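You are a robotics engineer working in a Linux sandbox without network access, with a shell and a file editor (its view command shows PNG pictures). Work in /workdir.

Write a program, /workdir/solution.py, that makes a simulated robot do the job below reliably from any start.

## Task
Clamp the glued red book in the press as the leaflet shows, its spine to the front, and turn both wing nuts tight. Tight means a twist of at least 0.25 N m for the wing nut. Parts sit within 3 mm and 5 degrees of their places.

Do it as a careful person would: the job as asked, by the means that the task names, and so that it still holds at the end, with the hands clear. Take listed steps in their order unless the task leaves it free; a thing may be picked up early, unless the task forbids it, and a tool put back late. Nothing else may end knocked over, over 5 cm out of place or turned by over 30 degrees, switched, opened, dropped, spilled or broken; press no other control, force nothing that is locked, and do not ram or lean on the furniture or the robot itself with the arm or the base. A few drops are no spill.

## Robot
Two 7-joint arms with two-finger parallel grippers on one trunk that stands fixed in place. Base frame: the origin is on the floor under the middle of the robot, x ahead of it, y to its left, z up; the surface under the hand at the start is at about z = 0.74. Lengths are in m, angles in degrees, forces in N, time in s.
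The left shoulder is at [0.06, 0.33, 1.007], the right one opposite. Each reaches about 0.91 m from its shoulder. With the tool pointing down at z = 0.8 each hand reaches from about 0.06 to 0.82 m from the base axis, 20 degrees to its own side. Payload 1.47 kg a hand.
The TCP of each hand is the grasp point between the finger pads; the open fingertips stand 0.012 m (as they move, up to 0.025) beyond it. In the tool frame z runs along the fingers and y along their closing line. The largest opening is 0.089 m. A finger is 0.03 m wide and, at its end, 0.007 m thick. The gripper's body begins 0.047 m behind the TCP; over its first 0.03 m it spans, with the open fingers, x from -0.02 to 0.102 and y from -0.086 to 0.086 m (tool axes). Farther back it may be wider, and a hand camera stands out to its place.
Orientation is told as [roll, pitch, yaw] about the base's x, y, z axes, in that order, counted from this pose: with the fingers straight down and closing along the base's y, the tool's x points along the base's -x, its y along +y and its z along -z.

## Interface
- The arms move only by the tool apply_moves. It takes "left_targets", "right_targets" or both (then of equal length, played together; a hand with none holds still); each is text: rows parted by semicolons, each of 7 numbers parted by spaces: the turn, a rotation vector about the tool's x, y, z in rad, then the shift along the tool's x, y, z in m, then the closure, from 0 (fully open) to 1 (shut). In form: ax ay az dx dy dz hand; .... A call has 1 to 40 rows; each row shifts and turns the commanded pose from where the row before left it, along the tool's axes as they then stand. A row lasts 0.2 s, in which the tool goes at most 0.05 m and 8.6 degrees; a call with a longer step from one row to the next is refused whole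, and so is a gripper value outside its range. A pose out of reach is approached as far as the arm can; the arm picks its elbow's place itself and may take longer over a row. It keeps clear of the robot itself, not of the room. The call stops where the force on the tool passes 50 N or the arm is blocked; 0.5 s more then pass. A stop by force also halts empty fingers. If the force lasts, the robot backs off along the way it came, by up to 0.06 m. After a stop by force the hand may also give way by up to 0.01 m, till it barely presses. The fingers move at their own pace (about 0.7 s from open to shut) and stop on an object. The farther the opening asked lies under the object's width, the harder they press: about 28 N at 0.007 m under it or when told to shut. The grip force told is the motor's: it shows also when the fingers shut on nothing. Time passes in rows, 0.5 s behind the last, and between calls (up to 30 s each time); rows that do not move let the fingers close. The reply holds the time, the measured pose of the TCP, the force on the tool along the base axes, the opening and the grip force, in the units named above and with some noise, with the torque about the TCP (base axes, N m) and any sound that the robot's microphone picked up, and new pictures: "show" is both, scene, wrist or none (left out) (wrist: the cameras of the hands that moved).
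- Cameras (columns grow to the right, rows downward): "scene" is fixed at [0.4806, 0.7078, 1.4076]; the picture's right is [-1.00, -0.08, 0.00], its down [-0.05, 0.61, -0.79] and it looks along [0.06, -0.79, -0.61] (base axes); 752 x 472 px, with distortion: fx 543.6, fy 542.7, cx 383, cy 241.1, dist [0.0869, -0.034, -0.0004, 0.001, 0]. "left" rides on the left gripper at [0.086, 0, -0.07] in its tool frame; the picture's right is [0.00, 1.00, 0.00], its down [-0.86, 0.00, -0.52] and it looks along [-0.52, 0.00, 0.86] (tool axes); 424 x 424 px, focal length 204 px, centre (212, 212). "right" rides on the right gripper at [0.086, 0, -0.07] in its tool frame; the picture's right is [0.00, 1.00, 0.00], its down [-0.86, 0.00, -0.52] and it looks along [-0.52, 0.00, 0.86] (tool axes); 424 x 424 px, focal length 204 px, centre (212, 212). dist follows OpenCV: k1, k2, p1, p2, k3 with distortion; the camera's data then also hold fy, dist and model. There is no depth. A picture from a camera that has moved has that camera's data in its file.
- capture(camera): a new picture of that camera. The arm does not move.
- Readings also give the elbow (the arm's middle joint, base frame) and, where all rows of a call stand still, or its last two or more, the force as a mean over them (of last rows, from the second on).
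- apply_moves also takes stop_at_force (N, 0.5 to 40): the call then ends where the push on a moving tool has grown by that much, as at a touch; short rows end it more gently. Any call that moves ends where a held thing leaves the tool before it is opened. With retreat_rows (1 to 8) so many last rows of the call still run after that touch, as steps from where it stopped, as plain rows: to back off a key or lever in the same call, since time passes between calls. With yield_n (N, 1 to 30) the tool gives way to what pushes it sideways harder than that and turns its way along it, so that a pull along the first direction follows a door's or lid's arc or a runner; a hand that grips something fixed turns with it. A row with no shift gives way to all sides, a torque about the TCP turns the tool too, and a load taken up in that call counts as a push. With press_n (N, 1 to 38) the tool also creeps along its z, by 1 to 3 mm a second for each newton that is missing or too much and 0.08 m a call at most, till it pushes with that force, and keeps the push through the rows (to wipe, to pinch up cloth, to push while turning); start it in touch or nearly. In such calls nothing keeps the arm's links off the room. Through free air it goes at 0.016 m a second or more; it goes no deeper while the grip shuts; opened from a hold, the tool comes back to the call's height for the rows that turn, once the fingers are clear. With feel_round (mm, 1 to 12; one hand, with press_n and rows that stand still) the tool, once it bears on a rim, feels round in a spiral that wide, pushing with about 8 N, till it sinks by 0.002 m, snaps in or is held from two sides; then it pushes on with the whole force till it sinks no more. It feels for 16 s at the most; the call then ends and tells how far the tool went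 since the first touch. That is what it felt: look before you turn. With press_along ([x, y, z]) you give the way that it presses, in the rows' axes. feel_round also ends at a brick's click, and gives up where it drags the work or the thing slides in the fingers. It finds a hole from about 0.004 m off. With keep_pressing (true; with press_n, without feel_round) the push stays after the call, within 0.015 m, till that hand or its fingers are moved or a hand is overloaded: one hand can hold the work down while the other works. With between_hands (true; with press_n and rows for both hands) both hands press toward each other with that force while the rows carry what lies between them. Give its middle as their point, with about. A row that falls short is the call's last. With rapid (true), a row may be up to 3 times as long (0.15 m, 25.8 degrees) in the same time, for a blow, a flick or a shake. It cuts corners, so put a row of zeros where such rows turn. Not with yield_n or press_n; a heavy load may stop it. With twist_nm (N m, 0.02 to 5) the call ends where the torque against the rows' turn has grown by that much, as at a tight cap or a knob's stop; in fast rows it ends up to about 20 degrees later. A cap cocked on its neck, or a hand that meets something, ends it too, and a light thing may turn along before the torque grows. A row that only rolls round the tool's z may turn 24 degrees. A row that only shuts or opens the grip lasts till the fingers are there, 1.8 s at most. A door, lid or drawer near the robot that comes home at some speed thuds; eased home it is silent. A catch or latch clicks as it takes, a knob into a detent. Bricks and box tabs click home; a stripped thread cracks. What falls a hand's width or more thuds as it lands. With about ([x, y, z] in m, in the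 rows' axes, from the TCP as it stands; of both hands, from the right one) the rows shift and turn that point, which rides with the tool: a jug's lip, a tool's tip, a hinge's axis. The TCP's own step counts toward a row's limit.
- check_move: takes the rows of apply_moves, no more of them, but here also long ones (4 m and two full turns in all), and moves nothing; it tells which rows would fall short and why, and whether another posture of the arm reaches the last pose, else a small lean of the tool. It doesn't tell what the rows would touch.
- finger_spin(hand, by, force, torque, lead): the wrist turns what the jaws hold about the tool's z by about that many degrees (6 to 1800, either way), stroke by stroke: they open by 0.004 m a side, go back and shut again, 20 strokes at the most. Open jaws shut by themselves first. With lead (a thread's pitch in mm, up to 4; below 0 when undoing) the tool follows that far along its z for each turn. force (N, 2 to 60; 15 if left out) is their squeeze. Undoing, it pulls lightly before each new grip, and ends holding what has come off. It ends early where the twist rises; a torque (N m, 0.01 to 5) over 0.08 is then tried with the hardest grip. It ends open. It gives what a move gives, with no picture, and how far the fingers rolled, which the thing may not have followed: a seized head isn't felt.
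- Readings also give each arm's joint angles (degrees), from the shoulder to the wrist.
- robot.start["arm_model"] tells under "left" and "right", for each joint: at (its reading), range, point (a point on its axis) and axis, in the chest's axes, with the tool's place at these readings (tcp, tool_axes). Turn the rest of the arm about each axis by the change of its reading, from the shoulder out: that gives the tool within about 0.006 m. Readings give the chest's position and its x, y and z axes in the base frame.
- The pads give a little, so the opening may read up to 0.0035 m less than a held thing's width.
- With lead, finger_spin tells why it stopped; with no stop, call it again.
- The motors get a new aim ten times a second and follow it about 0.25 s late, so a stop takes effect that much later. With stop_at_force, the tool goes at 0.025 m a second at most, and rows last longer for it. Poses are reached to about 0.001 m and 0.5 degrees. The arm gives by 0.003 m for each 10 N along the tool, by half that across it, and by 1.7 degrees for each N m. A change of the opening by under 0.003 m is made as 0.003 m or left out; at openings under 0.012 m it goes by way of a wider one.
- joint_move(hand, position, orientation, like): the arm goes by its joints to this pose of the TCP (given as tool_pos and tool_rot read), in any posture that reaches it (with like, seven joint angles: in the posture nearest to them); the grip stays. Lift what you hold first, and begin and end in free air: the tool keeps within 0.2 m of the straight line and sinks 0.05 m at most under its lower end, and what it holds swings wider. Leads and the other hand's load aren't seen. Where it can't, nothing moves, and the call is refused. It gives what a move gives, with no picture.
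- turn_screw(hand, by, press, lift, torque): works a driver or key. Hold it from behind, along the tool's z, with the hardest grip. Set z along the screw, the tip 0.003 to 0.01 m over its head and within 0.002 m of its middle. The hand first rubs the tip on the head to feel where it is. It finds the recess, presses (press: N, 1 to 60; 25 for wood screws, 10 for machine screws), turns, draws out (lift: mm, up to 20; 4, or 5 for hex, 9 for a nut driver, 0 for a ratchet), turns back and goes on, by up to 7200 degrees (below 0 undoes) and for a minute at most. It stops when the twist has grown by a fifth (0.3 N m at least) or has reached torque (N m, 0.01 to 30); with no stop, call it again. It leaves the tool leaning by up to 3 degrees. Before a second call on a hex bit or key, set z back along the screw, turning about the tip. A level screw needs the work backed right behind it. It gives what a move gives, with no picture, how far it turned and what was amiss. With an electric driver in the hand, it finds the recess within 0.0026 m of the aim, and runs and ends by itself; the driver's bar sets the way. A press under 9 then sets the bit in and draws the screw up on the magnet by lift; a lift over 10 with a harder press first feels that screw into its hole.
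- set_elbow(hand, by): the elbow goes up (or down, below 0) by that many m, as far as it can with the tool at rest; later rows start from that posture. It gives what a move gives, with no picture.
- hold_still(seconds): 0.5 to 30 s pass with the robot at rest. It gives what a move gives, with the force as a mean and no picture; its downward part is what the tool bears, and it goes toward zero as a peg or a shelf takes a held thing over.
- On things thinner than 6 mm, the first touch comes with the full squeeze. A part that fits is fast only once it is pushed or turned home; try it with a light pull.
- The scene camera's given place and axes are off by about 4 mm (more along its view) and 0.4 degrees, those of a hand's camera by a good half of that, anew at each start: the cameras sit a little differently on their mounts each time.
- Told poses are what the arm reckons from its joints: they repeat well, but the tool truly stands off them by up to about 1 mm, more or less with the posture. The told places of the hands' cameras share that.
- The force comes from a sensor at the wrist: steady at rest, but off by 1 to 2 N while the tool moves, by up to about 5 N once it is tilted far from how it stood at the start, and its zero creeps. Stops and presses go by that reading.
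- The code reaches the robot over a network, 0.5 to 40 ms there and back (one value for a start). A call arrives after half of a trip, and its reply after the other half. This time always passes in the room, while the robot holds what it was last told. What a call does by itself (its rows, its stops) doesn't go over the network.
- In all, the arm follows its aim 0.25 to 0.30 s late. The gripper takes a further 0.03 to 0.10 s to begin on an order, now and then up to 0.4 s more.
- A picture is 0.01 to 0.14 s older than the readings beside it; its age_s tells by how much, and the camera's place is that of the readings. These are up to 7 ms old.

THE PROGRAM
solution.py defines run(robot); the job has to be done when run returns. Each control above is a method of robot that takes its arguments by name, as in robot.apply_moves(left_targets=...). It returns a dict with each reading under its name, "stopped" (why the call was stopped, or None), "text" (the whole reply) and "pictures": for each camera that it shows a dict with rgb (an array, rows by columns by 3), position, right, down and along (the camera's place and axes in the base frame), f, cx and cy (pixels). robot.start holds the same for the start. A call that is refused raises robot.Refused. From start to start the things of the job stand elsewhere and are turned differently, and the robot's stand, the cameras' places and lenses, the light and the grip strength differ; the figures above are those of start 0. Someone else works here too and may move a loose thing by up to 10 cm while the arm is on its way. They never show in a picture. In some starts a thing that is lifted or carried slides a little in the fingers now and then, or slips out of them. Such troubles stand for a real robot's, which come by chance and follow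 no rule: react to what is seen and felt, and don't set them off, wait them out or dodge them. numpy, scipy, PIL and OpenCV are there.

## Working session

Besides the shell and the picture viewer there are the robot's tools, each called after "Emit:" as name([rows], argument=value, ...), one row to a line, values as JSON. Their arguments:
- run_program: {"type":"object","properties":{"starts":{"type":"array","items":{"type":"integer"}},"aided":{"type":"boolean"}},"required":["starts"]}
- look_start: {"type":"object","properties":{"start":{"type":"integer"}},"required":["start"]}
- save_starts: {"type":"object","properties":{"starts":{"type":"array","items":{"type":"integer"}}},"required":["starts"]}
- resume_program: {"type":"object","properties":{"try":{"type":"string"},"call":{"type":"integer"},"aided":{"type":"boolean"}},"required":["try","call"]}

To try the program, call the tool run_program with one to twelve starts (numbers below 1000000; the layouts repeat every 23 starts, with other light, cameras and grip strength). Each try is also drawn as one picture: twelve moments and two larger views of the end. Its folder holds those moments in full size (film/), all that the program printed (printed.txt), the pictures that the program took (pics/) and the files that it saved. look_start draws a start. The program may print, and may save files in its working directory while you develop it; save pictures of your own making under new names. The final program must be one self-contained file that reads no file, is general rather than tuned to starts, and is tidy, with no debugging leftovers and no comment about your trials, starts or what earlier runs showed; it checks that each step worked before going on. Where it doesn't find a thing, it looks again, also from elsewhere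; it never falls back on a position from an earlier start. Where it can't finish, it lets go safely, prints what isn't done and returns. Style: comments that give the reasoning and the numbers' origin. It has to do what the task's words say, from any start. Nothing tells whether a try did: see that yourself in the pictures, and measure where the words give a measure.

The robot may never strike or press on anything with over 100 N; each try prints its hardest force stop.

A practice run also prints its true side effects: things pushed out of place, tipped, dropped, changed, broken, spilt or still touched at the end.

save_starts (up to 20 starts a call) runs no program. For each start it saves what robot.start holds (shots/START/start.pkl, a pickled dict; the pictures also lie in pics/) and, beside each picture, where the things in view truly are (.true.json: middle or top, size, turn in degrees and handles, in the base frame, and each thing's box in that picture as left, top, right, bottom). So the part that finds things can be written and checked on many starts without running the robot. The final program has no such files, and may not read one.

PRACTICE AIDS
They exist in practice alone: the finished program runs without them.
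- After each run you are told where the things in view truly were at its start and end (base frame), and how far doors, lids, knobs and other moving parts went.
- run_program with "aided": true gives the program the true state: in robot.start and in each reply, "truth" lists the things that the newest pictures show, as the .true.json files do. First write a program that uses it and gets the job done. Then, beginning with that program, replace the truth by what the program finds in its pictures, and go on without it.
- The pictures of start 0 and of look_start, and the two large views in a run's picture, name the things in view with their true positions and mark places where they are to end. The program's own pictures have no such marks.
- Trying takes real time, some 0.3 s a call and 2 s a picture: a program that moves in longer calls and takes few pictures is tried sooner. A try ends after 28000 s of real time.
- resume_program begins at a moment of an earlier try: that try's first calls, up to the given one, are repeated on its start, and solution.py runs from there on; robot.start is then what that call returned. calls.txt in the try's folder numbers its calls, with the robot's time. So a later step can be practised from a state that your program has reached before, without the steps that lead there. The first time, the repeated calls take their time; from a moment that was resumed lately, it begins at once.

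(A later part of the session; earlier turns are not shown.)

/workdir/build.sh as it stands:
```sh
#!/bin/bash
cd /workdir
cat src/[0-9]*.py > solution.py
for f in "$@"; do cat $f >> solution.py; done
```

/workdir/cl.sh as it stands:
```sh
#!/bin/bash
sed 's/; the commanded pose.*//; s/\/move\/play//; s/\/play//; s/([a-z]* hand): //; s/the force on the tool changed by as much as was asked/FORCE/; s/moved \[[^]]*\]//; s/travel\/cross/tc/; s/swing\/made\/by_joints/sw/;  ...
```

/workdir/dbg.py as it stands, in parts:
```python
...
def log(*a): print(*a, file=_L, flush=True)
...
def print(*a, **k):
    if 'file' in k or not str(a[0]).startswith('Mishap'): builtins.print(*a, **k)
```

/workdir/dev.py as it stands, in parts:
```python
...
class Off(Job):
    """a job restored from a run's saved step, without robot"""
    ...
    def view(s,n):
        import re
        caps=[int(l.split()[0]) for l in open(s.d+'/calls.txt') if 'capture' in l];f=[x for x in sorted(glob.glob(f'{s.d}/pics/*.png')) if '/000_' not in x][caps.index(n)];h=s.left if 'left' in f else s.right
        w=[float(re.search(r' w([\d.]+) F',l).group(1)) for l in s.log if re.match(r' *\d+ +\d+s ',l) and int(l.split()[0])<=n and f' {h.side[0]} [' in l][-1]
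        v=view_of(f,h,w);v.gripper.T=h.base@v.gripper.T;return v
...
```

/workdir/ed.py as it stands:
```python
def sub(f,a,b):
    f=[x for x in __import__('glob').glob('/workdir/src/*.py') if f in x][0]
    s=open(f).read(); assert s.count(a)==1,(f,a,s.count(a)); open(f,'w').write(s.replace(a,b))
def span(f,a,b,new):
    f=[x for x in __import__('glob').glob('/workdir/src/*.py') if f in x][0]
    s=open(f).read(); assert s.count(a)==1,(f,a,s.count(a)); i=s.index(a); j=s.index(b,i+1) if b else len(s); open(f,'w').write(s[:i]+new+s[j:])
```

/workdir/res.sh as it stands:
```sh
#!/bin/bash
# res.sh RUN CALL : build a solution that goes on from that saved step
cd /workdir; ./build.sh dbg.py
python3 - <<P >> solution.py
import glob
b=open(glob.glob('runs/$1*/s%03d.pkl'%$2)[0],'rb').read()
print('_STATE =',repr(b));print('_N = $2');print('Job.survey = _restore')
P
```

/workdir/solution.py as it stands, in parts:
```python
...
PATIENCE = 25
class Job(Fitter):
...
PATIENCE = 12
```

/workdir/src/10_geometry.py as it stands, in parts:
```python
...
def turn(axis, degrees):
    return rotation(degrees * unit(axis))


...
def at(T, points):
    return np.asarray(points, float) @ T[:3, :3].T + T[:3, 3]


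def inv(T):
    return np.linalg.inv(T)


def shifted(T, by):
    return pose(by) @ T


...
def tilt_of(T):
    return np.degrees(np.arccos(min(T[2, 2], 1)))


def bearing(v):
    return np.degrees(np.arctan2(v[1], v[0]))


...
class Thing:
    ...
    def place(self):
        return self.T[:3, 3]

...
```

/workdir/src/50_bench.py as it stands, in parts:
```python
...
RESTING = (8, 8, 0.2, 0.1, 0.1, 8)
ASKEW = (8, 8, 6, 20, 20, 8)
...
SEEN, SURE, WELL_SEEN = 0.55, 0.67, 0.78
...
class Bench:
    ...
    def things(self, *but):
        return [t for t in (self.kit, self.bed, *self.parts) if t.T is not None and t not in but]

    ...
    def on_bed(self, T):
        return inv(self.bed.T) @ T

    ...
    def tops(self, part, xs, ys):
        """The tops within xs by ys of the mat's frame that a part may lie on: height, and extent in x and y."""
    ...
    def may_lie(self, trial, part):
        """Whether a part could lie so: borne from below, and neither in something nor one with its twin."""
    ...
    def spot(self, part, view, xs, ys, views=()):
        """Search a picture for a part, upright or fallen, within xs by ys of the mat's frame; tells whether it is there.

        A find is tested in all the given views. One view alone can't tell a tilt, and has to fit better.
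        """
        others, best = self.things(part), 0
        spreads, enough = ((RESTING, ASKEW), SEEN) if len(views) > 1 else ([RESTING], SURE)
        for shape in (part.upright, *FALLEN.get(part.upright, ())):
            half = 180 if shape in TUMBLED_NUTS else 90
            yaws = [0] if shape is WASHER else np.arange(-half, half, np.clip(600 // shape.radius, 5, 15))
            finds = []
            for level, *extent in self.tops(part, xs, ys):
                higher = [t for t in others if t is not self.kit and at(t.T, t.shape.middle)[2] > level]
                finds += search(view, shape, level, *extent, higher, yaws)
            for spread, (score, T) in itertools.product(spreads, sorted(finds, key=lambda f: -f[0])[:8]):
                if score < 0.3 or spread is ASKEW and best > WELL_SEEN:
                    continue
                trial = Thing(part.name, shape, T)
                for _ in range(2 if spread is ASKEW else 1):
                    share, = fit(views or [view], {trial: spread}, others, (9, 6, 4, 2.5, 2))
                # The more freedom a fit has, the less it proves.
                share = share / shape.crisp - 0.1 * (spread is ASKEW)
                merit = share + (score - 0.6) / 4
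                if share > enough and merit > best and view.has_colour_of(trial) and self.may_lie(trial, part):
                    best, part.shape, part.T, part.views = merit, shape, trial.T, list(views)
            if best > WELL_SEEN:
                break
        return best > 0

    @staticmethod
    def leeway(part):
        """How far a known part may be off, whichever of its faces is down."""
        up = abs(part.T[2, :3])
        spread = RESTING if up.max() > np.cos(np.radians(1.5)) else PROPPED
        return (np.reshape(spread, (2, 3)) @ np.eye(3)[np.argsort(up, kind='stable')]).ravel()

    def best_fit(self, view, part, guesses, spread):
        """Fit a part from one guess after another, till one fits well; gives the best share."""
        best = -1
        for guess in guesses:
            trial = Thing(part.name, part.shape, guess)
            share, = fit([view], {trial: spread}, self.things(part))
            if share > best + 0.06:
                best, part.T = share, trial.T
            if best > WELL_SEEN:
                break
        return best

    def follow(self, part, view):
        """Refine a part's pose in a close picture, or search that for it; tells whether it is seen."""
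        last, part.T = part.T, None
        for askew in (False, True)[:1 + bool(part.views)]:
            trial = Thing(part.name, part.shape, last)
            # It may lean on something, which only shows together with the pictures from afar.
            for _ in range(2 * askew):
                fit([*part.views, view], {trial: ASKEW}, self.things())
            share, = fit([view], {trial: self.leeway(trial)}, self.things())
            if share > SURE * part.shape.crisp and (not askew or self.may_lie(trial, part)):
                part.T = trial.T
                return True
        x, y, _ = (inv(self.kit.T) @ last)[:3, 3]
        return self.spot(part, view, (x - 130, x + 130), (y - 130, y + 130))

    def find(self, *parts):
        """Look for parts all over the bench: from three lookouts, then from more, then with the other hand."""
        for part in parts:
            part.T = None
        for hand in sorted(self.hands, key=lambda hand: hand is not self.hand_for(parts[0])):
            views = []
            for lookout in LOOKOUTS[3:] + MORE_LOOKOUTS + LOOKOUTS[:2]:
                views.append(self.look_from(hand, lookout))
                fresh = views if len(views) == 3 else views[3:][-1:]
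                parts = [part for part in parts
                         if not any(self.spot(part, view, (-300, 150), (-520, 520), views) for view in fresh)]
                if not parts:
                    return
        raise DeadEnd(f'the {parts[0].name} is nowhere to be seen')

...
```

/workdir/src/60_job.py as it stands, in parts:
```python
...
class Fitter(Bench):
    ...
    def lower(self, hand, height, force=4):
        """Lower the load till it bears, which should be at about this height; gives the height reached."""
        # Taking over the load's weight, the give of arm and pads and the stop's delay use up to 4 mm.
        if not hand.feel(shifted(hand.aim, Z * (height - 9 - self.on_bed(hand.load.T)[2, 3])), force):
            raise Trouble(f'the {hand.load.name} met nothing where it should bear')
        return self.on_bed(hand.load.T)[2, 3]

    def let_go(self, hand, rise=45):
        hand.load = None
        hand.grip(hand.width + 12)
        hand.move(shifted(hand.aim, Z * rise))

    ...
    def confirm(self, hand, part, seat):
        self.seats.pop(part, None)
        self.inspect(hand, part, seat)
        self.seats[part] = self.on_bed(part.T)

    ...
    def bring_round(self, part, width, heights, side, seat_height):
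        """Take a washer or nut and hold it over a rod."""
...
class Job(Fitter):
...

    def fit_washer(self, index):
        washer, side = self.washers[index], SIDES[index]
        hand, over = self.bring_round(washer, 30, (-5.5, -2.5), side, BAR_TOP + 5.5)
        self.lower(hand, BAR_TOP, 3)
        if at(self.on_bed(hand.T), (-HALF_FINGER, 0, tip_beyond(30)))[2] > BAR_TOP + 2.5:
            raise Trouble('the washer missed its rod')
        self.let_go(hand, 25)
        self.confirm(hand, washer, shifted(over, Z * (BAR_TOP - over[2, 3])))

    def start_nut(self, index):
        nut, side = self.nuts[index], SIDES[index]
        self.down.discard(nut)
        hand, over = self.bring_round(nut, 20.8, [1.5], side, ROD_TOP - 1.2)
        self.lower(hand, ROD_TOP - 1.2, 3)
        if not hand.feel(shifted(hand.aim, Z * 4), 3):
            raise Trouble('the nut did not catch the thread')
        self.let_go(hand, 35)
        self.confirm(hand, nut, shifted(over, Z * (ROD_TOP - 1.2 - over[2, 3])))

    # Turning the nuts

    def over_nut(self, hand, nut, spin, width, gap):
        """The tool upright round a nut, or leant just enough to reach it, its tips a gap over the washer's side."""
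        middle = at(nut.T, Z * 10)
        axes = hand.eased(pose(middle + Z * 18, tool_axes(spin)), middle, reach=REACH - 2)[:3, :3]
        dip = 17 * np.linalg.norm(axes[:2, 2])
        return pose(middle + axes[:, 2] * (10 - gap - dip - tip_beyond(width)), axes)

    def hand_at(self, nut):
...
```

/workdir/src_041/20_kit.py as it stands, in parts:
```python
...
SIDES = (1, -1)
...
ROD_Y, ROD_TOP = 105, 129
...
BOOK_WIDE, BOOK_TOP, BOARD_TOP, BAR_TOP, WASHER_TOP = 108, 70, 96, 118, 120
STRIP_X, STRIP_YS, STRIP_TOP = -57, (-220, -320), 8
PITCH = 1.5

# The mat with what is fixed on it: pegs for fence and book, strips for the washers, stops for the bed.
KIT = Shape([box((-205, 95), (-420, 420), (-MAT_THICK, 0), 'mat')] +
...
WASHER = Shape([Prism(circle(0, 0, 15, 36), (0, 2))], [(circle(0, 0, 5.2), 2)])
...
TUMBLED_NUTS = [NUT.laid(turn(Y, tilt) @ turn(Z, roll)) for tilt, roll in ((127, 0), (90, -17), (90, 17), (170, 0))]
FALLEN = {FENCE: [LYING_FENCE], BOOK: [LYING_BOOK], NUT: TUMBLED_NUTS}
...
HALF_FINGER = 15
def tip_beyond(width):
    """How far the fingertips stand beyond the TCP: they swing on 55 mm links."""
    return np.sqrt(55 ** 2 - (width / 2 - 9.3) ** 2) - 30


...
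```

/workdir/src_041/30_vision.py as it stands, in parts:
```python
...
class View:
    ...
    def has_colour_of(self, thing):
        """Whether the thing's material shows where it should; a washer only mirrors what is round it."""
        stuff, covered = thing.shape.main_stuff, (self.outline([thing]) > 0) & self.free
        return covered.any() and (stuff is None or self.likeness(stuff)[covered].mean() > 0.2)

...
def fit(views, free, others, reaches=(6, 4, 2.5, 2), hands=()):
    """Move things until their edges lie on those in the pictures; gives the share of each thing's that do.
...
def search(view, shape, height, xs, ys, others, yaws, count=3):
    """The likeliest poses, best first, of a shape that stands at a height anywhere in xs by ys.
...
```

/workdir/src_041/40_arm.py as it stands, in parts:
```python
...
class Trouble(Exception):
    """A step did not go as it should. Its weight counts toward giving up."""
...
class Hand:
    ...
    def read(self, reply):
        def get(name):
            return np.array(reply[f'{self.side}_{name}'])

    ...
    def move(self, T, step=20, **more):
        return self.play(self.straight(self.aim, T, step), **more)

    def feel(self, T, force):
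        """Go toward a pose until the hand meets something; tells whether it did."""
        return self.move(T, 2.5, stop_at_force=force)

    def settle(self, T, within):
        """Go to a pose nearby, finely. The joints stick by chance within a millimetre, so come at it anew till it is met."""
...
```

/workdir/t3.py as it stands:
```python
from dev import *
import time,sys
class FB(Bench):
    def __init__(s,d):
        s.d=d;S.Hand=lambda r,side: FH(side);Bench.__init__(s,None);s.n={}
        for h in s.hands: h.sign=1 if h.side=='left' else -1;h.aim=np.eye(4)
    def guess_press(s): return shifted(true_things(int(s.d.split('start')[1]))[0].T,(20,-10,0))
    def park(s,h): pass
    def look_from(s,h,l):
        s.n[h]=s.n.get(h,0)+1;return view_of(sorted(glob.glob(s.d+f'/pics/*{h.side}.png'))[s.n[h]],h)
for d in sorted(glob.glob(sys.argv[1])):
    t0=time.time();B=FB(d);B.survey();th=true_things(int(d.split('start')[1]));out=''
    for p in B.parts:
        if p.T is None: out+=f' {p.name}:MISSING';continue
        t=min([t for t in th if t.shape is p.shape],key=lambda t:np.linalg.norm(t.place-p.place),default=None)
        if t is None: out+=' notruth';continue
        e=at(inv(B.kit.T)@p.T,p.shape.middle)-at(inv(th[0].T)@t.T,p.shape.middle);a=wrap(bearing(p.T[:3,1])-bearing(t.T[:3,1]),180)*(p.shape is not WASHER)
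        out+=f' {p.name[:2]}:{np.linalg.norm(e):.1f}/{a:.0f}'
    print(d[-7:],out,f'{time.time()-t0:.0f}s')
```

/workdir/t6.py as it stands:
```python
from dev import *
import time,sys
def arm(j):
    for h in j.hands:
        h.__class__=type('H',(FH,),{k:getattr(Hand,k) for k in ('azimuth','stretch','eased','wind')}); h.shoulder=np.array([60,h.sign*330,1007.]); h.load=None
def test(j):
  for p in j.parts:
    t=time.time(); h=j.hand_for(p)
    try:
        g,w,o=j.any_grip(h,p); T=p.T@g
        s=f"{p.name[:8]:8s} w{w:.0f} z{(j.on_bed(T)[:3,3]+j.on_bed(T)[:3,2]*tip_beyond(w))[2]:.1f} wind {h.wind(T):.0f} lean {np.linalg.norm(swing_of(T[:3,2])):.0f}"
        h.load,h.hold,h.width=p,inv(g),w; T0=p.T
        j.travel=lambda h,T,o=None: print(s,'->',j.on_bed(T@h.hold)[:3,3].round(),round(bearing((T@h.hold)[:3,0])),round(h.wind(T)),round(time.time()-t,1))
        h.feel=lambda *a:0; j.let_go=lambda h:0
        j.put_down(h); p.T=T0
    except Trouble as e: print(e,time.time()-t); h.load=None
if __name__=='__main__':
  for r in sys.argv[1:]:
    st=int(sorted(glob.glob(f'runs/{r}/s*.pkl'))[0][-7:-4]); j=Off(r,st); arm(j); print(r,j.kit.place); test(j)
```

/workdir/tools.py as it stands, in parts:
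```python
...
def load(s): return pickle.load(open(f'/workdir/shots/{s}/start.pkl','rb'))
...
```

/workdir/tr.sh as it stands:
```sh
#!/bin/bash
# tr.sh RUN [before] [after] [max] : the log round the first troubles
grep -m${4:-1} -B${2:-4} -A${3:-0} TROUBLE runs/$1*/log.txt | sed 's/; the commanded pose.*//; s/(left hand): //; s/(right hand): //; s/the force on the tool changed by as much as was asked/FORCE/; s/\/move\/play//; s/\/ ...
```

View /workdir/runs/042_start237/film.png

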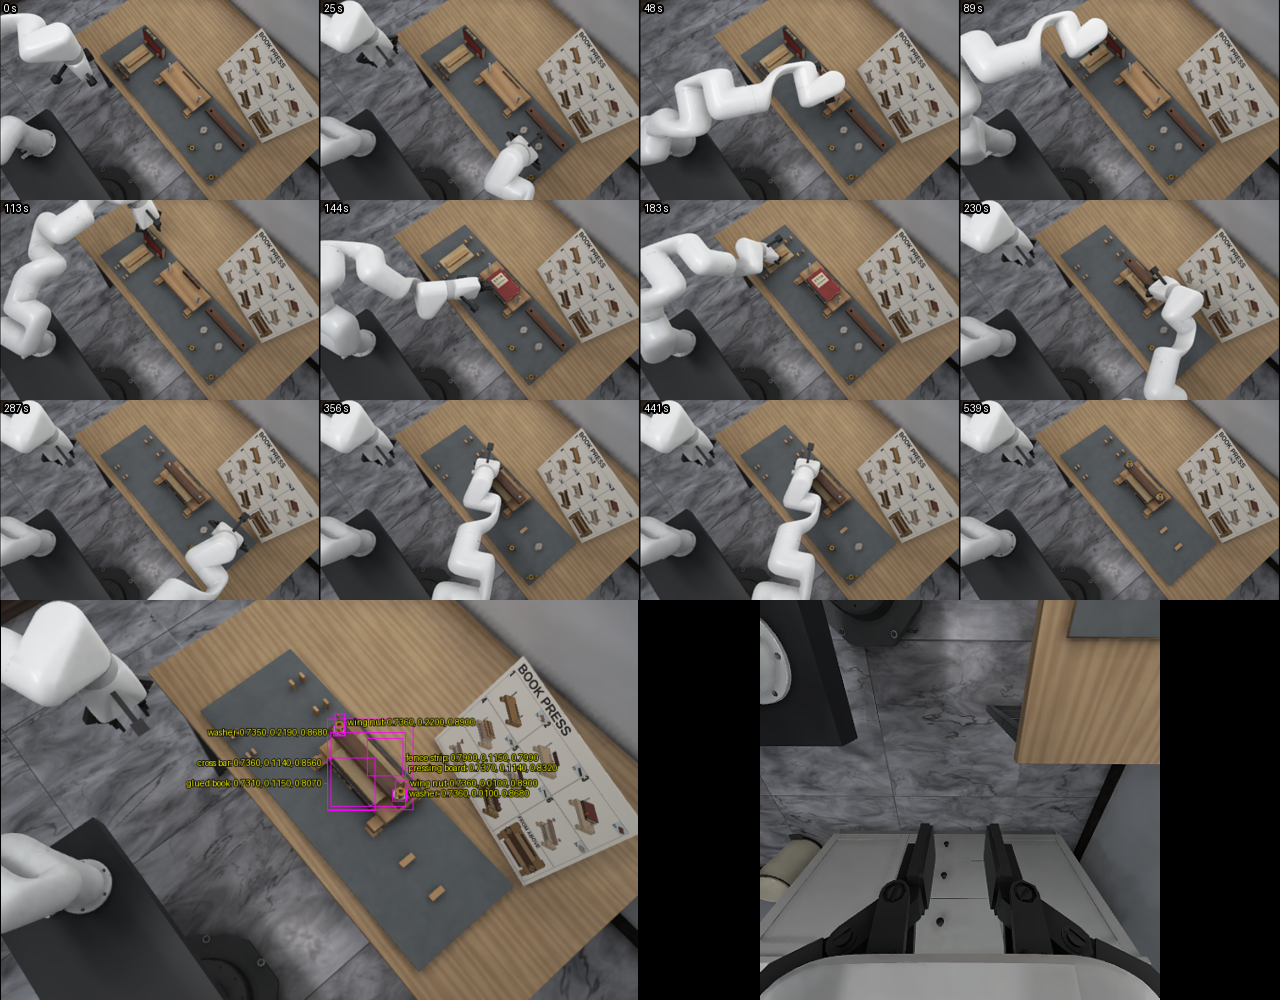

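```bash
cd /workdir && W=200 ./tr.sh 042_start235 8 0 1; echo; grep -B14 "missed its rod" runs/042_start235/log.txt | ./cl.sh; echo; grep -B14 "missed its rod" runs/042_start237/log.txt | ./cl.sh
```

```text
 23 34s rk/survey/look_from/travel/cross l [-89.7 119.7 205.5] w88.7 F[ 0. -0.2 -0.1] Tz0.00 q[ -2 10 6 111 21 53 -128]
 26 39s ook_from/travel/cross/swing/made/by_joints l [-70. -0.4 209.5] w88.7 F[ 0.3 -0.1 -0.4] Tz-0.03 q[ 6 8 15 125 -20 14 17]
 27 40s rk/survey/look_from/travel/cross l [-70. -0.5 204.7] w88.7 F[-0.2 -0.2 -0.2] Tz0.01 q[ 6 8 14 125 -21 13 18]
 30 43s ook_from/travel/cross/swing/made/by_joints l [-69.5 -60.4 209.8] w88.7 F[ 0.3 0.5 -0.5] Tz0.02 q[ 47 32 -22 78 -4 71 100]
 33 47s ook_from/travel/cross/swing/made/by_joints l [-150.3 290.1 205.4] w88.7 F[ 0.1 0.2 -0.3] Tz-0.03 q[-21 -11 11 140 14 27 -20]
 36 51s ook_from/travel/cross/swing/made/by_joints l [-109.4 380.1 204.9] w88.7 F[ 0.6 -1.1 0. ] Tz-0.05 q[ -32 23 6 90 20 79 -122]
 fit@25 work/survey/calibrate station share 0.85 moved [ 3.2 -0.7 2. 0. -0. 0.1] onbed [-0.8 1.3 2. -0. -0. 0.1] 
=== STEP 38 fence in its slot
!!! TROUBLE work/fit_fence/bring_long/take/take/any_grip the fence lies where the hand cannot take it

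 fit@179 round/take/stayed/follow washer share 0.92 onbed [ -57.5 -219.8 7.9 -0. 0. -70. ] est-true [ 1.8 0.4 -0.8] tilt 0 yaw -90.0
180 289s work/fit_washer/take r [ -60.7 -220.4 31.8] w54.2 F[ 0. 0.3 -1.1] Tz-0.02 q[ 14 35 14 125 26 -22 -25]
 fit@182 round/take/stayed/follow washer share 0.73 onbed [ -57.4 -219.8 8. -0. 0. -70.2] est-true [ 1.9 0.4 -0.8] tilt 0 yaw -90.0
183 292s work/fit_washer/take/grip r [ -61. -220.3 31.8] w28.5 F[-0.4 0.4 -0.8] Tz-0.03 q[ 14 35 14 125 26 -22 -25]
184 294s sher/present/tc r [ -61.4 -220.8 209.8] w28.5 F[ 0. 0.3 -1. ] Tz-0.01 q[ 57 11 -34 126 21 6 -14]
185 296s /present/tc/sw r [-28.2 80.3 209.6] w28.5 F[ 0.1 -0.1 -0.9] Tz0.03 q[42 44 -1 73 2 23 -1]
186 297s present/tc r [-28.1 80.4 167.1] w28.5 F[-0.1 0.4 -1.3] Tz-0.03 q[42 46 -1 75 2 18 -1]
 fit@188 t/watch_load/watch_press bed share 0.84 onbed [-0. 0. 0. 0. -0. -0.] est-true [ 3. 0.6 -1.4] tilt 0 yaw -90.0
 fit@188 round/present/watch_load washer share 0.84 onbed [-25.9 81. 145. 0.3 -0.1 -49. ] est-true [2.1 0.6 0.4] tilt 0 yaw -69.0
189 299s k/fit_washer/present r [ -2.3 104.3 165.7] w28.5 F[ 0.5 0.3 -0.6] Tz0.02 q[42 56 -1 58 1 26 -1]
190 300s _washer/present/feel r [ -2.3 104.4 154.1] w28.5 F[ 0.1 0.2 -0.8] Tz0.01 q[42 57 -1 59 1 25 -1]
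191 302s fit_washer/present/settle r [ -2.8 104.1 155.5] w28.5 F[-0.1 0.3 -0.7] Tz-0.01 q[42 57 -1 59 1 25 -1]
192 303s fit_washer/present/settle r [ -2.3 104.1 155.6] w28.5 F[ 0.3 0.1 -1.1] Tz0.03 q[42 57 -1 59 1 25 -1]
193 304s work/fit_washer/lower/feel r [ -2.8 104. 152.1] w28.5 F[ 0.2 0.6 -1.5] Tz-0.01 q[42 57 -1 59 1 24 -1] stopped in row 3 FORCE
!!! TROUBLE work/fit_washer the washer missed its rod

229 345s work/fit_washer/take/grip r [ -63.1 -221.9 31.2] w28.8 F[ 1. -0.7 -2.6] Tz0.10 q[ 0 46 32 114 39 -29 -49]
230 348s sher/present/tc r [ -63.2 -222.2 209.4] w28.8 F[ 0.9 -0.4 -2.6] Tz0.08 q[ 46 18 -22 117 44 2 -36]
231 349s /present/tc/sw r [-32. 79. 209.3] w28.8 F[ 1. 0.2 -2.6] Tz0.06 q[40 50 -2 65 3 20 -1]
232 350s present/tc r [-31.1 78.9 166.8] w28.8 F[ 1.5 0.1 -2. ] Tz0.10 q[40 54 -2 66 3 15 -1]
 fit@234 t/watch_load/watch_press bed share 0.92 onbed [ 0. -0. 0. -0. 0. 0.] est-true [ 1.7 1. -0.1] tilt 0 yaw -90.0
 fit@234 round/present/watch_load washer share 0.70 onbed [-26.2 82.7 145.3 0.1 -0.1 -51.2] est-true [0.4 1.7 2. ] tilt 0 yaw -71.0
235 353s k/fit_washer/present r [ -4.5 100.8 164.6] w28.8 F[ 1.1 0.1 -2.4] Tz0.06 q[40 66 -2 44 2 25 -1]
236 354s _washer/present/feel r [ -5.1 100.6 153.1] w28.8 F[ 1. -0.3 -2.8] Tz0.10 q[40 67 -1 44 2 24 -2]
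237 356s fit_washer/present/settle r [ -5.1 101.4 153.8] w28.8 F[ 1.2 0.1 -2.4] Tz0.07 q[40 67 -1 44 2 24 -2]
238 357s fit_washer/present/settle r [ -4.8 100.2 154.1] w28.8 F[ 1.1 -0.4 -2.4] Tz0.11 q[40 67 -1 45 2 24 -2]
239 359s fit_washer/present/settle r [ -5.5 101.1 154.4] w28.8 F[ 1.1 0. -2.2] Tz0.09 q[40 67 -1 45 2 24 -2]
240 360s fit_washer/present/settle r [ -5.5 101.2 154.3] w28.8 F[ 1.1 0. -2.6] Tz0.08 q[40 67 -1 44 2 24 -1]
241 362s fit_washer/present/settle r [ -4.8 101.4 154.1] w28.8 F[ 1.2 0. -2.4] Tz0.09 q[40 67 -1 44 2 24 -1]
242 363s work/fit_washer/lower/feel r [ -5. 101.5 151.2] w28.8 F[ 0.6 0.1 -2.5] Tz0.05 q[40 67 -1 44 2 24 -1] stopped in row 4 FORCE
!!! TROUBLE work/fit_washer the washer missed its rod
```

```bash
cd /workdir && grep -E "fit@.*washer|found" runs/042_start237/log.txt | ./cl.sh
```

```text
 fit@153 round/take/stayed/follow washer share 0.70 onbed [ -56.9 -220.2 7.8 0. -0. -70.4] est-true [1.8 0.8 0.5] tilt 0 yaw -90.0
 fit@156 round/take/stayed/follow washer share 0.64 onbed [ -57.1 -220.1 7.8 0. -0. -70.4] est-true [1.5 0.8 0.5] tilt 0 yaw -90.0
 fit@5 round/take/stayed/follow washer share 0.92 onbed [ -57.1 -220. 8.9 0.7 0.7 -70.9] est-true [1.6 0.9 1.5] tilt 0 yaw -90.0
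 fit@5 round/take/stayed/follow washer share 0.91 onbed [ -57.1 -220. 8.9 0.7 0.7 -71.4] est-true [1.5 0.9 1.5] tilt 0 yaw -90.0
 fit@156 round/take/stayed/follow washer share 0.61 onbed [ -57.2 -220.1 8.9 0.7 0.7 -71.4] est-true [1.4 0.8 1.5] tilt 0 yaw -90.0
 found washer up [ -57. -219. 9.] tilt 0/0 err [1.6 1.5 0.3] true tilt 0
 fit@171 round/take/stayed/follow washer share 0.59 onbed [ -56.9 -220.2 7.7 0. -0. -70. ] est-true [1.8 0.8 0.3] tilt 0 yaw -90.0
 fit@161 round/take/stayed/follow washer share 0.78 onbed [ -57.3 -219.8 9.1 -0. 0.7 -70. ] est-true [1.4 1.1 1.8] tilt 0 yaw -90.0
 fit@161 round/take/stayed/follow washer share 0.77 onbed [ -57.3 -219.8 9.2 -0.2 1.2 -70.1] est-true [1.3 1.1 1.8] tilt 0 yaw -90.0
 fit@171 round/take/stayed/follow washer share 0.67 onbed [ -56.8 -219.9 9.2 -0.2 1.2 -70.1] est-true [1.9 1. 1.8] tilt 0 yaw -90.0
 fit@174 round/take/stayed/follow washer share 0.56 onbed [ -57.2 -219.8 9.2 -0.2 1.2 -70.1] est-true [1.5 1.1 1.9] tilt 0 yaw -90.0
 fit@161 round/take/stayed/follow washer share 0.74 onbed [ -57.4 -219.8 9.4 1.8 3.4 -69.9] est-true [1.3 1. 2.1] tilt 0 yaw -90.0
 fit@161 round/take/stayed/follow washer share 0.73 onbed [ -57.4 -219.9 9.4 2.2 3.7 -70.3] est-true [1.3 1. 2.1] tilt 0 yaw -90.0
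 fit@174 round/take/stayed/follow washer share 0.56 onbed [ -57.2 -219. 10.3 1.8 3.7 -70.3] est-true [1.5 1.9 3. ] tilt 0 yaw -90.0
 found washer up [ -56. -219. 9.] tilt 0/0 err [1.8 1.5 0.3] true tilt 0
 fit@189 round/take/stayed/follow washer share 0.80 onbed [ -57.1 -220. 7.7 0. -0. -70. ] est-true [1.5 1. 0.3] tilt 0 yaw -90.0
 fit@192 round/take/stayed/follow washer share 0.64 onbed [ -56.8 -220.2 7.7 0. -0. -70. ] est-true [1.8 0.7 0.4] tilt 0 yaw -90.0
 fit@179 round/take/stayed/follow washer share 0.74 onbed [ -57.1 -220. 9.7 0.3 0. -70.7] est-true [1.5 0.9 2.4] tilt 0 yaw -90.0
 fit@179 round/take/stayed/follow washer share 0.75 onbed [ -57.1 -220. 9.7 0.5 0.1 -70.4] est-true [1.5 0.9 2.4] tilt 0 yaw -90.0
 fit@192 round/take/stayed/follow washer share 0.67 onbed [ -57. -220. 9.7 0.5 0.1 -70.4] est-true [1.7 0.9 2.4] tilt 0 yaw -90.0
 found washer up [ -56. -220. 9.] tilt 0/0 err [2. 1.4 0.3] true tilt 0
 fit@207 round/take/stayed/follow washer share 0.62 onbed [ -57. -220.3 7.7 0. -0. -70.1] est-true [1.7 0.6 0.3] tilt 0 yaw -90.0
 fit@197 round/take/stayed/follow washer share 0.79 onbed [ -57. -220. 9.5 1.2 2.4 -70.1] est-true [1.6 0.9 2.2] tilt 0 yaw -90.0
 fit@197 round/take/stayed/follow washer share 0.77 onbed [ -57.1 -220.1 9.7 1.9 4.8 -69.7] est-true [1.6 0.8 2.3] tilt 0 yaw -90.0
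 fit@207 round/take/stayed/follow washer share 0.80 onbed [ -57. -219.6 10.1 1.7 4.6 -69.7] est-true [1.7 1.2 2.7] tilt 0 yaw -90.0
 fit@210 round/take/stayed/follow washer share 0.53 onbed [ -57. -219.2 10.7 1.3 4.7 -69.7] est-true [1.7 1.6 3.3] tilt 0 yaw -90.0
 fit@197 round/take/stayed/follow washer share 0.72 onbed [ -57.1 -220.3 10.2 0.9 2.4 -69.9] est-true [1.5 0.6 2.9] tilt 0 yaw -90.0
 fit@197 round/take/stayed/follow washer share 0.71 onbed [ -57.2 -220.3 10.2 1. 3.2 -70.2] est-true [1.5 0.6 2.9] tilt 0 yaw -90.0
 fit@210 round/take/stayed/follow washer share 0.55 onbed [ -57. -219.3 10.8 0.7 3.4 -70.2] est-true [1.7 1.6 3.5] tilt 0 yaw -90.0
 found washer up [ -57. -220. 9.] tilt 0/0 err [1.7 1.3 0.3] true tilt 0
 fit@225 round/take/stayed/follow washer share 0.77 onbed [ -57. -220. 7.7 0. -0. -70. ] est-true [1.6 0.9 0.3] tilt 0 yaw -90.0
 fit@228 round/take/stayed/follow washer share 0.67 onbed [ -57.2 -220.3 7.7 0. -0. -70. ] est-true [1.4 0.6 0.3] tilt 0 yaw -90.0
 fit@234 round/present/watch_load washer share 0.70 onbed [-26.2 82.7 145.3 0.1 -0.1 -51.2] est-true [0.4 1.7 2. ] tilt 0 yaw -71.0
 found washer up [ -56. -220. 9.] tilt 0/0 err [2. 1.3 0.3] true tilt 0
 fit@265 round/take/stayed/follow washer share 0.77 onbed [ -57. -220. 7.7 0. -0. -70.2] est-true [1.9 1. 0.3] tilt 0 yaw -69.0
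 fit@268 round/take/stayed/follow washer share 0.66 onbed [ -57.3 -220.1 7.7 0. -0. -70.2] est-true [1.6 0.9 0.4] tilt 0 yaw -69.0
 fit@255 round/take/stayed/follow washer share 0.75 onbed [ -57.4 -220.1 9.7 1.5 3.5 -70.1] est-true [1.5 0.9 2.4] tilt 0 yaw -69.0
 fit@255 round/take/stayed/follow washer share 0.76 onbed [ -57.4 -220.1 9.7 2.1 3.6 -70.1] est-true [1.5 0.9 2.3] tilt 0 yaw -69.0
 fit@268 round/take/stayed/follow washer share 0.86 onbed [ -57.5 -219.7 10.6 1.6 3.4 -70.1] est-true [1.5 1.3 3.2] tilt 0 yaw -69.0
 found washer up [ -56. -220. 9.] tilt 0/0 err [2. 1.2 0.3] true tilt 0
 fit@283 round/take/stayed/follow washer share 0.67 onbed [ -57. -220.2 7.7 0. -0. -70.2] est-true [2. 0.8 0.3] tilt 0 yaw -69.0
 fit@286 round/take/stayed/follow washer share 0.67 onbed [ -57.3 -220.1 7.7 0. -0. -70.2] est-true [1.7 0.9 0.4] tilt 0 yaw -69.0
 fit@292 round/present/watch_load washer share 0.68 onbed [-27.4 82.4 146.4 0. 0.1 -51. ] est-true [0.3 1.5 3.1] tilt 1 yaw -49.0
 fit@305 t_washer/confirm/inspect washer share 0.86 onbed [ -0.5 104.9 118. -0. 0. -50.9] est-true [0.9 1.5 0.7] tilt 0 yaw -49.0
 fit@310 round/take/stayed/follow washer share 0.92 onbed [ -57.7 -320.4 7.7 0. -0. -80. ] est-true [1.4 1.1 0.4] tilt 0 yaw -90.0
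 fit@313 round/take/stayed/follow washer share 0.68 onbed [ -57.7 -320.6 7.8 0. -0. -79.8] est-true [1.4 0.8 0.4] tilt 0 yaw -90.0
 fit@319 round/present/watch_load washer share 0.75 onbed [ -30.3 -120.8 145.1 -0.2 -0. -63.3] est-true [1.4 1.6 2.8] tilt 0 yaw -73.0
 fit@327 t_washer/confirm/inspect washer share 0.85 onbed [ -0.7 -104.7 118. -0. 0. -63.1] est-true [1.2 0.6 0.7] tilt 0 yaw -76.0
```

```bash
cd /workdir && cat > t9.py <<'E'
import glob,re,numpy as np
np.set_printoptions(suppress=True,precision=1)
def vec(s): return np.array([float(x) for x in s.split()])
for f in sorted(glob.glob('runs/0[34]*/log.txt')):
    L=open(f).read().split('\n'); out=[]
    for i,l in enumerate(L):
        if 'watch_load washer' in l:
            sh=re.search(r'share ([\d.]+)',l).group(1); mv=vec(re.search(r'moved \[([^\]]*)\]',l).group(1))
            nxt=[m for m in L[i+1:i+22] if 'TROUBLE' in m or 'let_go' in m or 'watch_load washer' in m]
            res='?' if not nxt else 'MISS' if 'missed' in nxt[0] else 'ok' if 'let_go' in nxt[0] else 'tr'
            low=[m for m in L[i+1:i+22] if 'lower/feel' in m]
            out.append(f"{sh} {mv[:3]}{'' if res=='ok' else ' '+res}")
    if out: print(f[5:17],' | '.join(out).replace('  ',' '))
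E
python3 t9.py
```

```text
030_start1/l 0.88 [-1.1 0.7 0.6] | 0.93 [-0.8 0.7 0.9]
031_start0/l 0.84 [ 0.4 -0.4 0.8] | 0.93 [0.7 0. 0.5]
031_start26/ 0.91 [ 0.4 -0.2 0.8] | 0.93 [ 0.7 -2.1 0.3]
031_start40/ 0.91 [-0.6 0.3 0.9] | 0.91 [-0.8 -0.1 1.3]
031_start5/l 0.89 [0.9 0. 0.6] | 0.84 [1.3 0.1 0.6]
031_start61/ 0.91 [ 0.7 -0.2 1. ] | 0.89 [ 0.8 -0.  1. ]
032_start102 0.86 [-0.3 0.3 1.4] | 0.86 [-0.5 -0.4 1.5]
032_start106 0.93 [ 0.8 -0.1 1.3] | 0.90 [ 0.7 -0.2 1.1]
032_start108 0.89 [-0.5 0.7 1.8] | 0.91 [-0.3 0.4 1.4]
032_start110 0.93 [-0.8 0.4 1.9] | 0.93 [-0.7 0.7 1.4]
032_start113 0.91 [1.1 0.2 1.2] | 0.93 [ 0.7 -0.1 1.5] MISS | 0.93 [-0.3 0.  0. ]
032_start121 0.91 [-0.7 0.5 1.3] | 0.93 [-0.6 0.2 1.6]
032_start123 0.91 [-0.1 0.2 1.7] | 0.93 [-0.3 0.4 1.3]
032_start126 0.89 [0.4 0.2 1.8] | 0.89 [0.2 0. 1.2]
032_start128 0.93 [-0.7 0.6 1.4] | 0.93 [-0.6 0.1 1.1]
032_start134 0.91 [-0.4 0.4 1.5] | 0.91 [-0.7 0.9 0.7]
032_start137 0.91 [-0.4 0.8 2.2] | 0.89 [-0.7 0.4 1.4]
037_start140 0.93 [0. 0.5 0.9] ? | 0.90 [-0.  0.5 1. ] ? | 0.88 [0. 0.4 1.2] ? | 0.88 [-0.4 0.3 1.3] ? | 0.91 [-0.1 0.3 1.1] ? | 0.91 [0.1 0.7 1.2] ?
037_start143 0.88 [-0.7 0.3 1.1] ? | 0.93 [-0.6 0.2 1.1] tr | 0.91 [-0.6 0.  1.5] tr | 0.91 [-0.7 0.4 1. ] tr | 0.93 [-0.4 0.7 0.8] | 0.93 [-0.6 0.5 1. ] ?
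038_start141 0.91 [0.7 0.4 0.8] ? | 0.93 [1. 0.9 0.3] ?
038_start144 0.88 [-1. -0.9 1.5] ? | 0.92 [-1.1 0.6 1.3] ? | 0.93 [-0.9 0.2 1. ] ? | 0.93 [-0.9 0.1 1.6] ? | 0.93 [-0.9 0.1 1.1] tr | 0.91 [-0.7 0.2 0.3] tr
039_start200 0.83 [0.4 0.1 2.1] | 0.90 [-0.2 0.4 1. ]
039_start201 0.81 [-0.5 0.1 3.2] | 0.89 [-0.5 0.3 1.6]
039_start202 0.87 [-0.6 0.3 1.5] | 0.93 [-0.3 0.7 1.8]
039_start203 0.93 [-0.5 -0. -0.2] | 0.93 [-0.9 0.1 1.6]
039_start204 0.91 [ 1. -0.2 1.7] | 0.89 [0.7 0.1 1.3]
039_start205 0.89 [0.2 0.8 1.4] | 0.84 [-0.  0.7 1.5]
039_start207 0.93 [1.1 0.3 1.1] | 0.90 [1.1 0.4 1. ]
040_start210 0.89 [ 0.5 -0.7 1.6]
041_start214 0.86 [-0.7 1.3 1.2] MISS | 0.93 [-0.6 0.8 2.4]
042_start235 0.84 [ 0.7 -0.1 1.9] MISS | 0.88 [0.3 0.3 2.1] | 0.86 [0.5 0.1 1.1]
042_start237 0.70 [0.2 0.2 2.3] MISS | 0.68 [0.3 0.2 3.1] | 0.75 [0.5 0.9 2.2]
042_start245 0.89 [ 1.3 -0.2 1.6] | 0.90 [ 1.5 -0.1 1.3]
```

```bash
cd /workdir && ./build.sh && python3 - <<'E'
from t6 import *
j=Off('042_start235',38); arm(j)
for p in j.parts:
    if p.T is not None: print(p.name, j.on_bed(p.T)[:3,3].round(1), round(tilt_of(p.T),1), round(bearing(p.T[:3,0])))
E
grep -n "" runs/042_start235/log.txt | sed -n 14,40p | ./cl.sh
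```

```text
book [ 40.3 270.3  -0.2] 0.2 0
pressing board [-95.2 368.2  -0.3] 0.0 8
cross bar [  30.2 -280.    -0. ] 0.1 0
fence [-222.9  180.5  -12.7] 70.2 17
wing nut [-142.  -395.2    0.1] 0.0 -64
wing nut [-147.3 -175.9   -0.2] 0.0 72
washer [ -56.9 -219.9    8.1] 0.0 0
washer [ -56.9 -320.4    8.1] 0.0 0
14: 26 39s ook_from/tc/sw l [-70. -0.4 209.5] w88.7 F[ 0.3 -0.1 -0.4] Tz-0.03 q[ 6 8 15 125 -20 14 17]
15: 27 40s rk/survey/look_from/tc l [-70. -0.5 204.7] w88.7 F[-0.2 -0.2 -0.2] Tz0.01 q[ 6 8 14 125 -21 13 18]
16: 30 43s ook_from/tc/sw l [-69.5 -60.4 209.8] w88.7 F[ 0.3 0.5 -0.5] Tz0.02 q[ 47 32 -22 78 -4 71 100]
17: 33 47s ook_from/tc/sw l [-150.3 290.1 205.4] w88.7 F[ 0.1 0.2 -0.3] Tz-0.03 q[-21 -11 11 140 14 27 -20]
18: 36 51s ook_from/tc/sw l [-109.4 380.1 204.9] w88.7 F[ 0.6 -1.1 0. ] Tz-0.05 q[ -32 23 6 90 20 79 -122]
19: fit@25 work/survey/calibrate station share 0.85 onbed [-0.8 1.3 2. -0. -0. 0.1] 
20:=== STEP 38 fence in its slot
21:!!! TROUBLE work/fit_fence/take/take/any_grip the fence lies where the hand cannot take it
22: 40 70s work/back_off/grip l [-109.5 379.8 205.3] w88.7 F[ 0.4 -1. -0.4] Tz-0.04 q[ -32 23 6 90 20 79 -122]
23: 41 72s work/back_off l [-109.8 392.6 232.2] w88.7 F[ 0.3 -0.3 -0.5] Tz-0.04 q[ -32 24 5 85 20 84 -122]
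24:=== STEP 41 fence in its slot
25: 42 75s ook_from/tc/sw l [-151.5 291. 206.9] w88.7 F[ 0.2 -0.1 -0.7] Tz0.00 q[-23 -11 13 140 14 27 -21]
26: 45 79s ook_from/tc/sw l [-111.2 381.2 207. ] w88.7 F[ 0.6 -0.8 -0.3] Tz-0.05 q[ -30 23 4 90 21 80 -122]
27: 48 82s ook_from/tc/sw l [-41.2 301.6 212. ] w88.7 F[ 0.1 -0.1 -0.2] Tz-0.02 q[-10 8 0 119 23 26 -38]
28: found book up [ 40. 270. 53.] tilt 0/0 err [ 2.9 -0.4 -2.3] true tilt 90
29: found pressing board up [-95. 368. 13.] tilt 0/0 err [ 2.7 0.1 -1.2] true tilt 0
30: found fence fallen [-237. 177. -5.] tilt 0/90 err [ 2.5 0.3 -0.9] true tilt 90
31:=== STEP 50 fence in its slot
32: 51 93s ong/take/tc/sw l [-245.2 203.8 201.1] w88.7 F[ 0.3 -0.6 0. ] Tz-0.03 q[ 4 -17 -17 141 30 58 -104]
33: 52 95s nce/take/tc l [-245.1 204.5 83.6] w56.1 F[ 0. -0.6 -0.3] Tz-0.01 q[ 8 -2 -19 147 46 43 -123]
34: fit@54 _long/take/stayed/follow fence share 0.95 onbed [-237.1 177.3 -9.1 -0. -0. 14.6] est-true [ 2.4 0.3 -0.9] tilt 90 yaw -75.0
35: 55 99s ence/raise_fence/take l [-245.2 203.9 23.9] w56.1 F[ 0.2 -1.1 -0.2] Tz-0.02 q[ 7 9 -17 145 59 39 -136]
36: fit@57 _long/take/stayed/follow fence share 0.93 onbed [-237.3 177.3 -9.2 -0. -0. 14.5] est-true [ 2.2 0.3 -1. ] tilt 90 yaw -75.0
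37: 58 102s ence/raise_fence/take/grip l [-244.7 204.4 23.7] w31.9 F[ 0.1 -0.9 -0.1] Tz-0.01 q[ 7 10 -17 145 59 39 -136]
38: 59 105s fence/present/tc l [-138.2 204.6 215. ] w31.9 F[-0.1 -0.6 -0.8] Tz0.00 q[ 10 3 -22 119 36 62 -105]
39: 60 107s /present/tc/sw l [-41.6 27.2 213.9] w31.9 F[ 0.2 -0.7 -0.7] Tz-0.03 q[ 4 25 4 90 31 65 -95]
40: 61 109s /present/tc l [-42.4 27.6 86.5] w31.9 F[ 0.2 -0.4 0. ] Tz-0.03 q[ 4 34 6 97 35 50 -104]
```

```bash
cd /workdir && python3 - <<'E'
from ed import *
span('50_', "        others, best = self.things(part), 0", "    @staticmethod\n    def leeway", '''        others, best = self.things(part), 0

        @functools.cache
        def guesses(shape):
            half = 180 if shape in TUMBLED_NUTS else 90
            yaws = [0] if shape is WASHER else np.arange(-half, half, np.clip(600 // shape.radius, 5, 15))
            finds = []
            for level, *extent in self.tops(part, xs, ys):
                higher = [t for t in others if t is not self.kit and at(t.T, t.shape.middle)[2] > level]
                finds += search(view, shape, level, *extent, higher, yaws)
            return sorted((f for f in finds if f[0] > 0.3), key=lambda f: -f[0])[:8]

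        # The plainest explanations go first, and a good one ends the search.
        spreads, enough = ((RESTING, ASKEW), SEEN) if len(views) > 1 else ([RESTING], SURE)
        for spread, shape in itertools.product(spreads, (part.upright, *FALLEN.get(part.upright, ()))):
            for score, T in guesses(shape) if best < WELL_SEEN else ():
                trial = Thing(part.name, shape, T)
                for _ in range(2 if spread is ASKEW else 1):
                    share, = fit(views or [view], {trial: spread}, others, (9, 6, 4, 2.5, 2))
                # The more freedom a fit has, the less it proves.
                share = share / shape.crisp - 0.1 * (spread is ASKEW)
                merit = share + (score - 0.6) / 4
                if (share > enough and merit > best and tilt_of(trial.T) < 55 and
                        view.has_colour_of(trial) and self.may_lie(trial, part)):
                    best, part.shape, part.T, part.views = merit, shape, trial.T, list(views)
        return best > 0

''')
span('50_', '    def follow(self', '    def find(self', '''    def follow(self, part, view):
        """Refine a part's pose in a close picture, or search that for it; tells whether it is seen."""
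        last, others = part.T, self.things(part)
        plain, leaning = (Thing(part.name, part.shape, last) for _ in range(2))

        def share_of(trial):
            return fit([view], {trial: self.leeway(trial)}, others)[0] / part.shape.crisp

        # Right where it was seen before, a part needs less proof than at a new place.
        share = share_of(plain)
        part.T = plain.T if share > (SURE if np.linalg.norm(plain.place - last[:3, 3]) > 2 else 0.9 * SEEN) else None
        if share < WELL_SEEN and part.views:
            # It may lean on something, which only shows together with the pictures from afar.
            for _ in range(2):
                fit([*part.views, view], {leaning: ASKEW}, others)
            differs = tilt_of(inv(last) @ leaning.T) > 8 or abs(leaning.place[2] - last[2, 3]) > 4
            if (part.T is None or differs) and share_of(leaning) > max(SURE, share + 0.1) and self.may_lie(leaning, part):
                part.T = leaning.T
        x, y, _ = (inv(self.kit.T) @ last)[:3, 3]
        return part.T is not None or self.spot(part, view, (x - 130, x + 130), (y - 130, y + 130))

''')
span('60_', "    def fit_washer(self", "    # Turning the nuts", '''    def fit_washer(self, index):
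        washer, side = self.washers[index], SIDES[index]
        hand, over = self.bring_round(washer, 30, (-5.5, -2.5), side, BAR_TOP + 5.5)

        def slides_down():
            # The fingertips stand out under the washer, so it is they that meet the bar.
            self.lower(hand, BAR_TOP, 3)
            return at(self.on_bed(hand.T), (-HALF_FINGER, 0, tip_beyond(30)))[2] < BAR_TOP + 2.5

        self.thread(hand, slides_down)
        self.let_go(hand, 25)
        self.confirm(hand, washer, shifted(over, Z * (BAR_TOP - over[2, 3])))

    def start_nut(self, index):
        nut, side = self.nuts[index], SIDES[index]
        self.down.discard(nut)
        hand, over = self.bring_round(nut, 20.8, [1.5], side, NUT_CAUGHT)

        def catches():
            # Once the thread has it, the nut holds against a light pull.
            self.lower(hand, NUT_CAUGHT, 3)
            return hand.feel(shifted(hand.aim, Z * 4), 3)

        self.thread(hand, catches)
        self.let_go(hand, 35)
        self.confirm(hand, nut, shifted(over, Z * (NUT_CAUGHT - over[2, 3])))

''')
sub('60_', '''    def let_go(self''', '''    @staticmethod
    def thread(hand, goes_on):
        """Try a washer or nut on its rod. It has to be within a millimetre, so after a miss try that far to each side."""
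        over = hand.aim
        for heading in (0, 180, 60, 240, 120, 300, None):
            if goes_on():
                return
            hand.move(shifted(hand.aim, Z * (over - hand.aim)[2, 3]), 5)
            if heading is not None:
                hand.settle(shifted(over, turn(Z, heading) @ X), 0.35)
        raise Trouble(f'the {hand.load.name} does not go on its rod')

    def let_go(self''')
sub('20_', "PITCH = 1.5\n", "PITCH = 1.5\nNUT_CAUGHT = ROD_TOP - 1.2        # a nut's foot once the thread has taken it\n")
E
./build.sh; python3 t3.py 'runs/042*'; python3 t3.py 'runs/039*'
```

```text
tart235  bo:0.4/-0 pr:0.4/-0 cr:0.2/0 notruth wi:0.2/0 wi:0.3/0 wa:0.2/-0 wa:0.4/0 18s
tart237  bo:0.2/0 pr:0.4/0 cr:0.1/0 fe:0.3/0 wi:0.2/1 wi:0.4/0 wa:0.3/0 wa:0.5/-0 17s
tart245  bo:0.2/-0 pr:0.4/-0 cr:0.2/-0 fe:0.6/0 wi:0.1/-1 wi:0.2/-1 wa:0.4/0 wa:0.5/-0 18s
tart200  bo:0.3/-0 pr:0.4/-0 cr:0.3/-0 fe:0.2/-1 wi:0.2/0 wi:0.3/-0 wa:0.5/0 wa:0.7/-0 18s
tart201  bo:0.2/0 pr:0.4/-0 cr:0.3/-1 fe:0.6/0 wi:0.3/-1 wi:0.2/0 wa:0.5/-0 wa:0.4/0 17s
tart202  bo:0.3/-0 pr:0.4/-0 cr:0.2/-0 fe:0.3/-0 wi:0.1/-1 wi:0.1/-0 wa:0.4/-0 wa:0.4/0 18s
tart203  bo:0.2/0 pr:0.4/-0 cr:0.3/0 fe:0.3/-0 wi:0.1/1 wi:0.2/-0 wa:0.5/0 wa:0.5/0 17s
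tart204  bo:0.2/-0 pr:0.3/-0 cr:0.2/-0 fe:0.2/-0 wi:0.2/1 wi:0.2/-0 wa:0.5/-0 wa:0.3/0 19s
tart205  bo:0.3/0 pr:0.3/-0 cr:0.1/0 fe:0.2/0 wi:0.4/-1 wi:0.3/-1 wa:0.4/-0 wa:0.4/0 18s
tart206  bo:0.5/0 pr:0.1/-0 cr:0.5/0 fe:0.6/-0 wi:0.2/0 wi:0.2/0 wa:0.5/-0 wa:0.7/0 17s
tart207  bo:0.3/-0 pr:0.1/-0 cr:0.2/-0 fe:0.2/-0 wi:0.2/-1 wi:0.2/0 wa:0.4/0 wa:0.2/0 17s
```

```bash
cd /workdir && grep "=== STEP" runs/042_start245/log.txt runs/042_start237/log.txt | cut -d/ -f2- | tr '\n' ';'
```

```text
042_start245/log.txt:=== STEP 36 fence in its slot;042_start245/log.txt:=== STEP 58 book on the bed;042_start245/log.txt:=== STEP 100 pressing board on the book;042_start245/log.txt:=== STEP 120 cross bar on the rods;042_start245/log.txt:=== STEP 145 left washer on its rod;042_start245/log.txt:=== STEP 158 left washer on its rod;042_start245/log.txt:=== STEP 168 left washer on its rod;042_start245/log.txt:=== STEP 190 right washer on its rod;042_start245/log.txt:=== STEP 212 left wing nut on its rod;042_start245/log.txt:=== STEP 239 right wing nut on its rod;042_start245/log.txt:=== STEP 262 left wing nut run down;042_start245/log.txt:=== STEP 264 left wing nut run down;042_start237/log.txt:=== STEP 40 fence in its slot;042_start237/log.txt:=== STEP 62 book on the bed;042_start237/log.txt:=== STEP 102 pressing board on the book;042_start237/log.txt:=== STEP 122 cross bar on the rods;042_start237/log.txt:=== STEP 148 left washer on its rod;042_start237/log.txt:=== STEP 250 left washer on its rod;042_start237/log.txt:=== STEP 261 left washer on its rod;042_start237/log.txt:=== STEP 305 right washer on its rod;042_start237/log.txt:=== STEP 327 left wing nut on its rod;042_start237/log.txt:=== STEP 350 right wing nut on its rod;042_start237/log.txt:=== STEP 373 left wing nut run down;042_start237/log.txt:===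 STEP 375 left wing nut run down;
```

```bash
cd /workdir && cat > drop.sh <<'E'
#!/bin/bash
# drop.sh RUN CALL "DROPS dict" SEED [stop-word] : resume build with deliberate drops
./res.sh $1 $2; cat x_drop2.py >> solution.py
cat >> solution.py <<P
_DROPS = {**dict.fromkeys(_DROPS, 0), **$3}; PATIENCE = 14
_seed = _rnd.seed; _rnd.seed = lambda k: _seed(k + $4)
_td3 = Job.to_do
Job.to_do = lambda s: _td3(s) if any('${5:-nut}' in x[0] for x in _td3(s)) else []
P
E
chmod +x drop.sh; ./drop.sh 042_start245 212 "{'wing nut':3}" 1; tail -8 solution.py | cut -c1-150
```

```text
    s.mishaps -= 1; raise Trouble("dropped on purpose")
Fitter.present = _p
_td2 = Job.to_do
Job.to_do = lambda s: [x for x in _td2(s) if 'run down' not in x[0] and 'tight' not in x[0]]
_DROPS = {**dict.fromkeys(_DROPS, 0), **{'wing nut':3}}; PATIENCE = 14
_seed = _rnd.seed; _rnd.seed = lambda k: _seed(k + 1)
_td3 = Job.to_do
Job.to_do = lambda s: _td3(s) if any('nut' in x[0] for x in _td3(s)) else []
```

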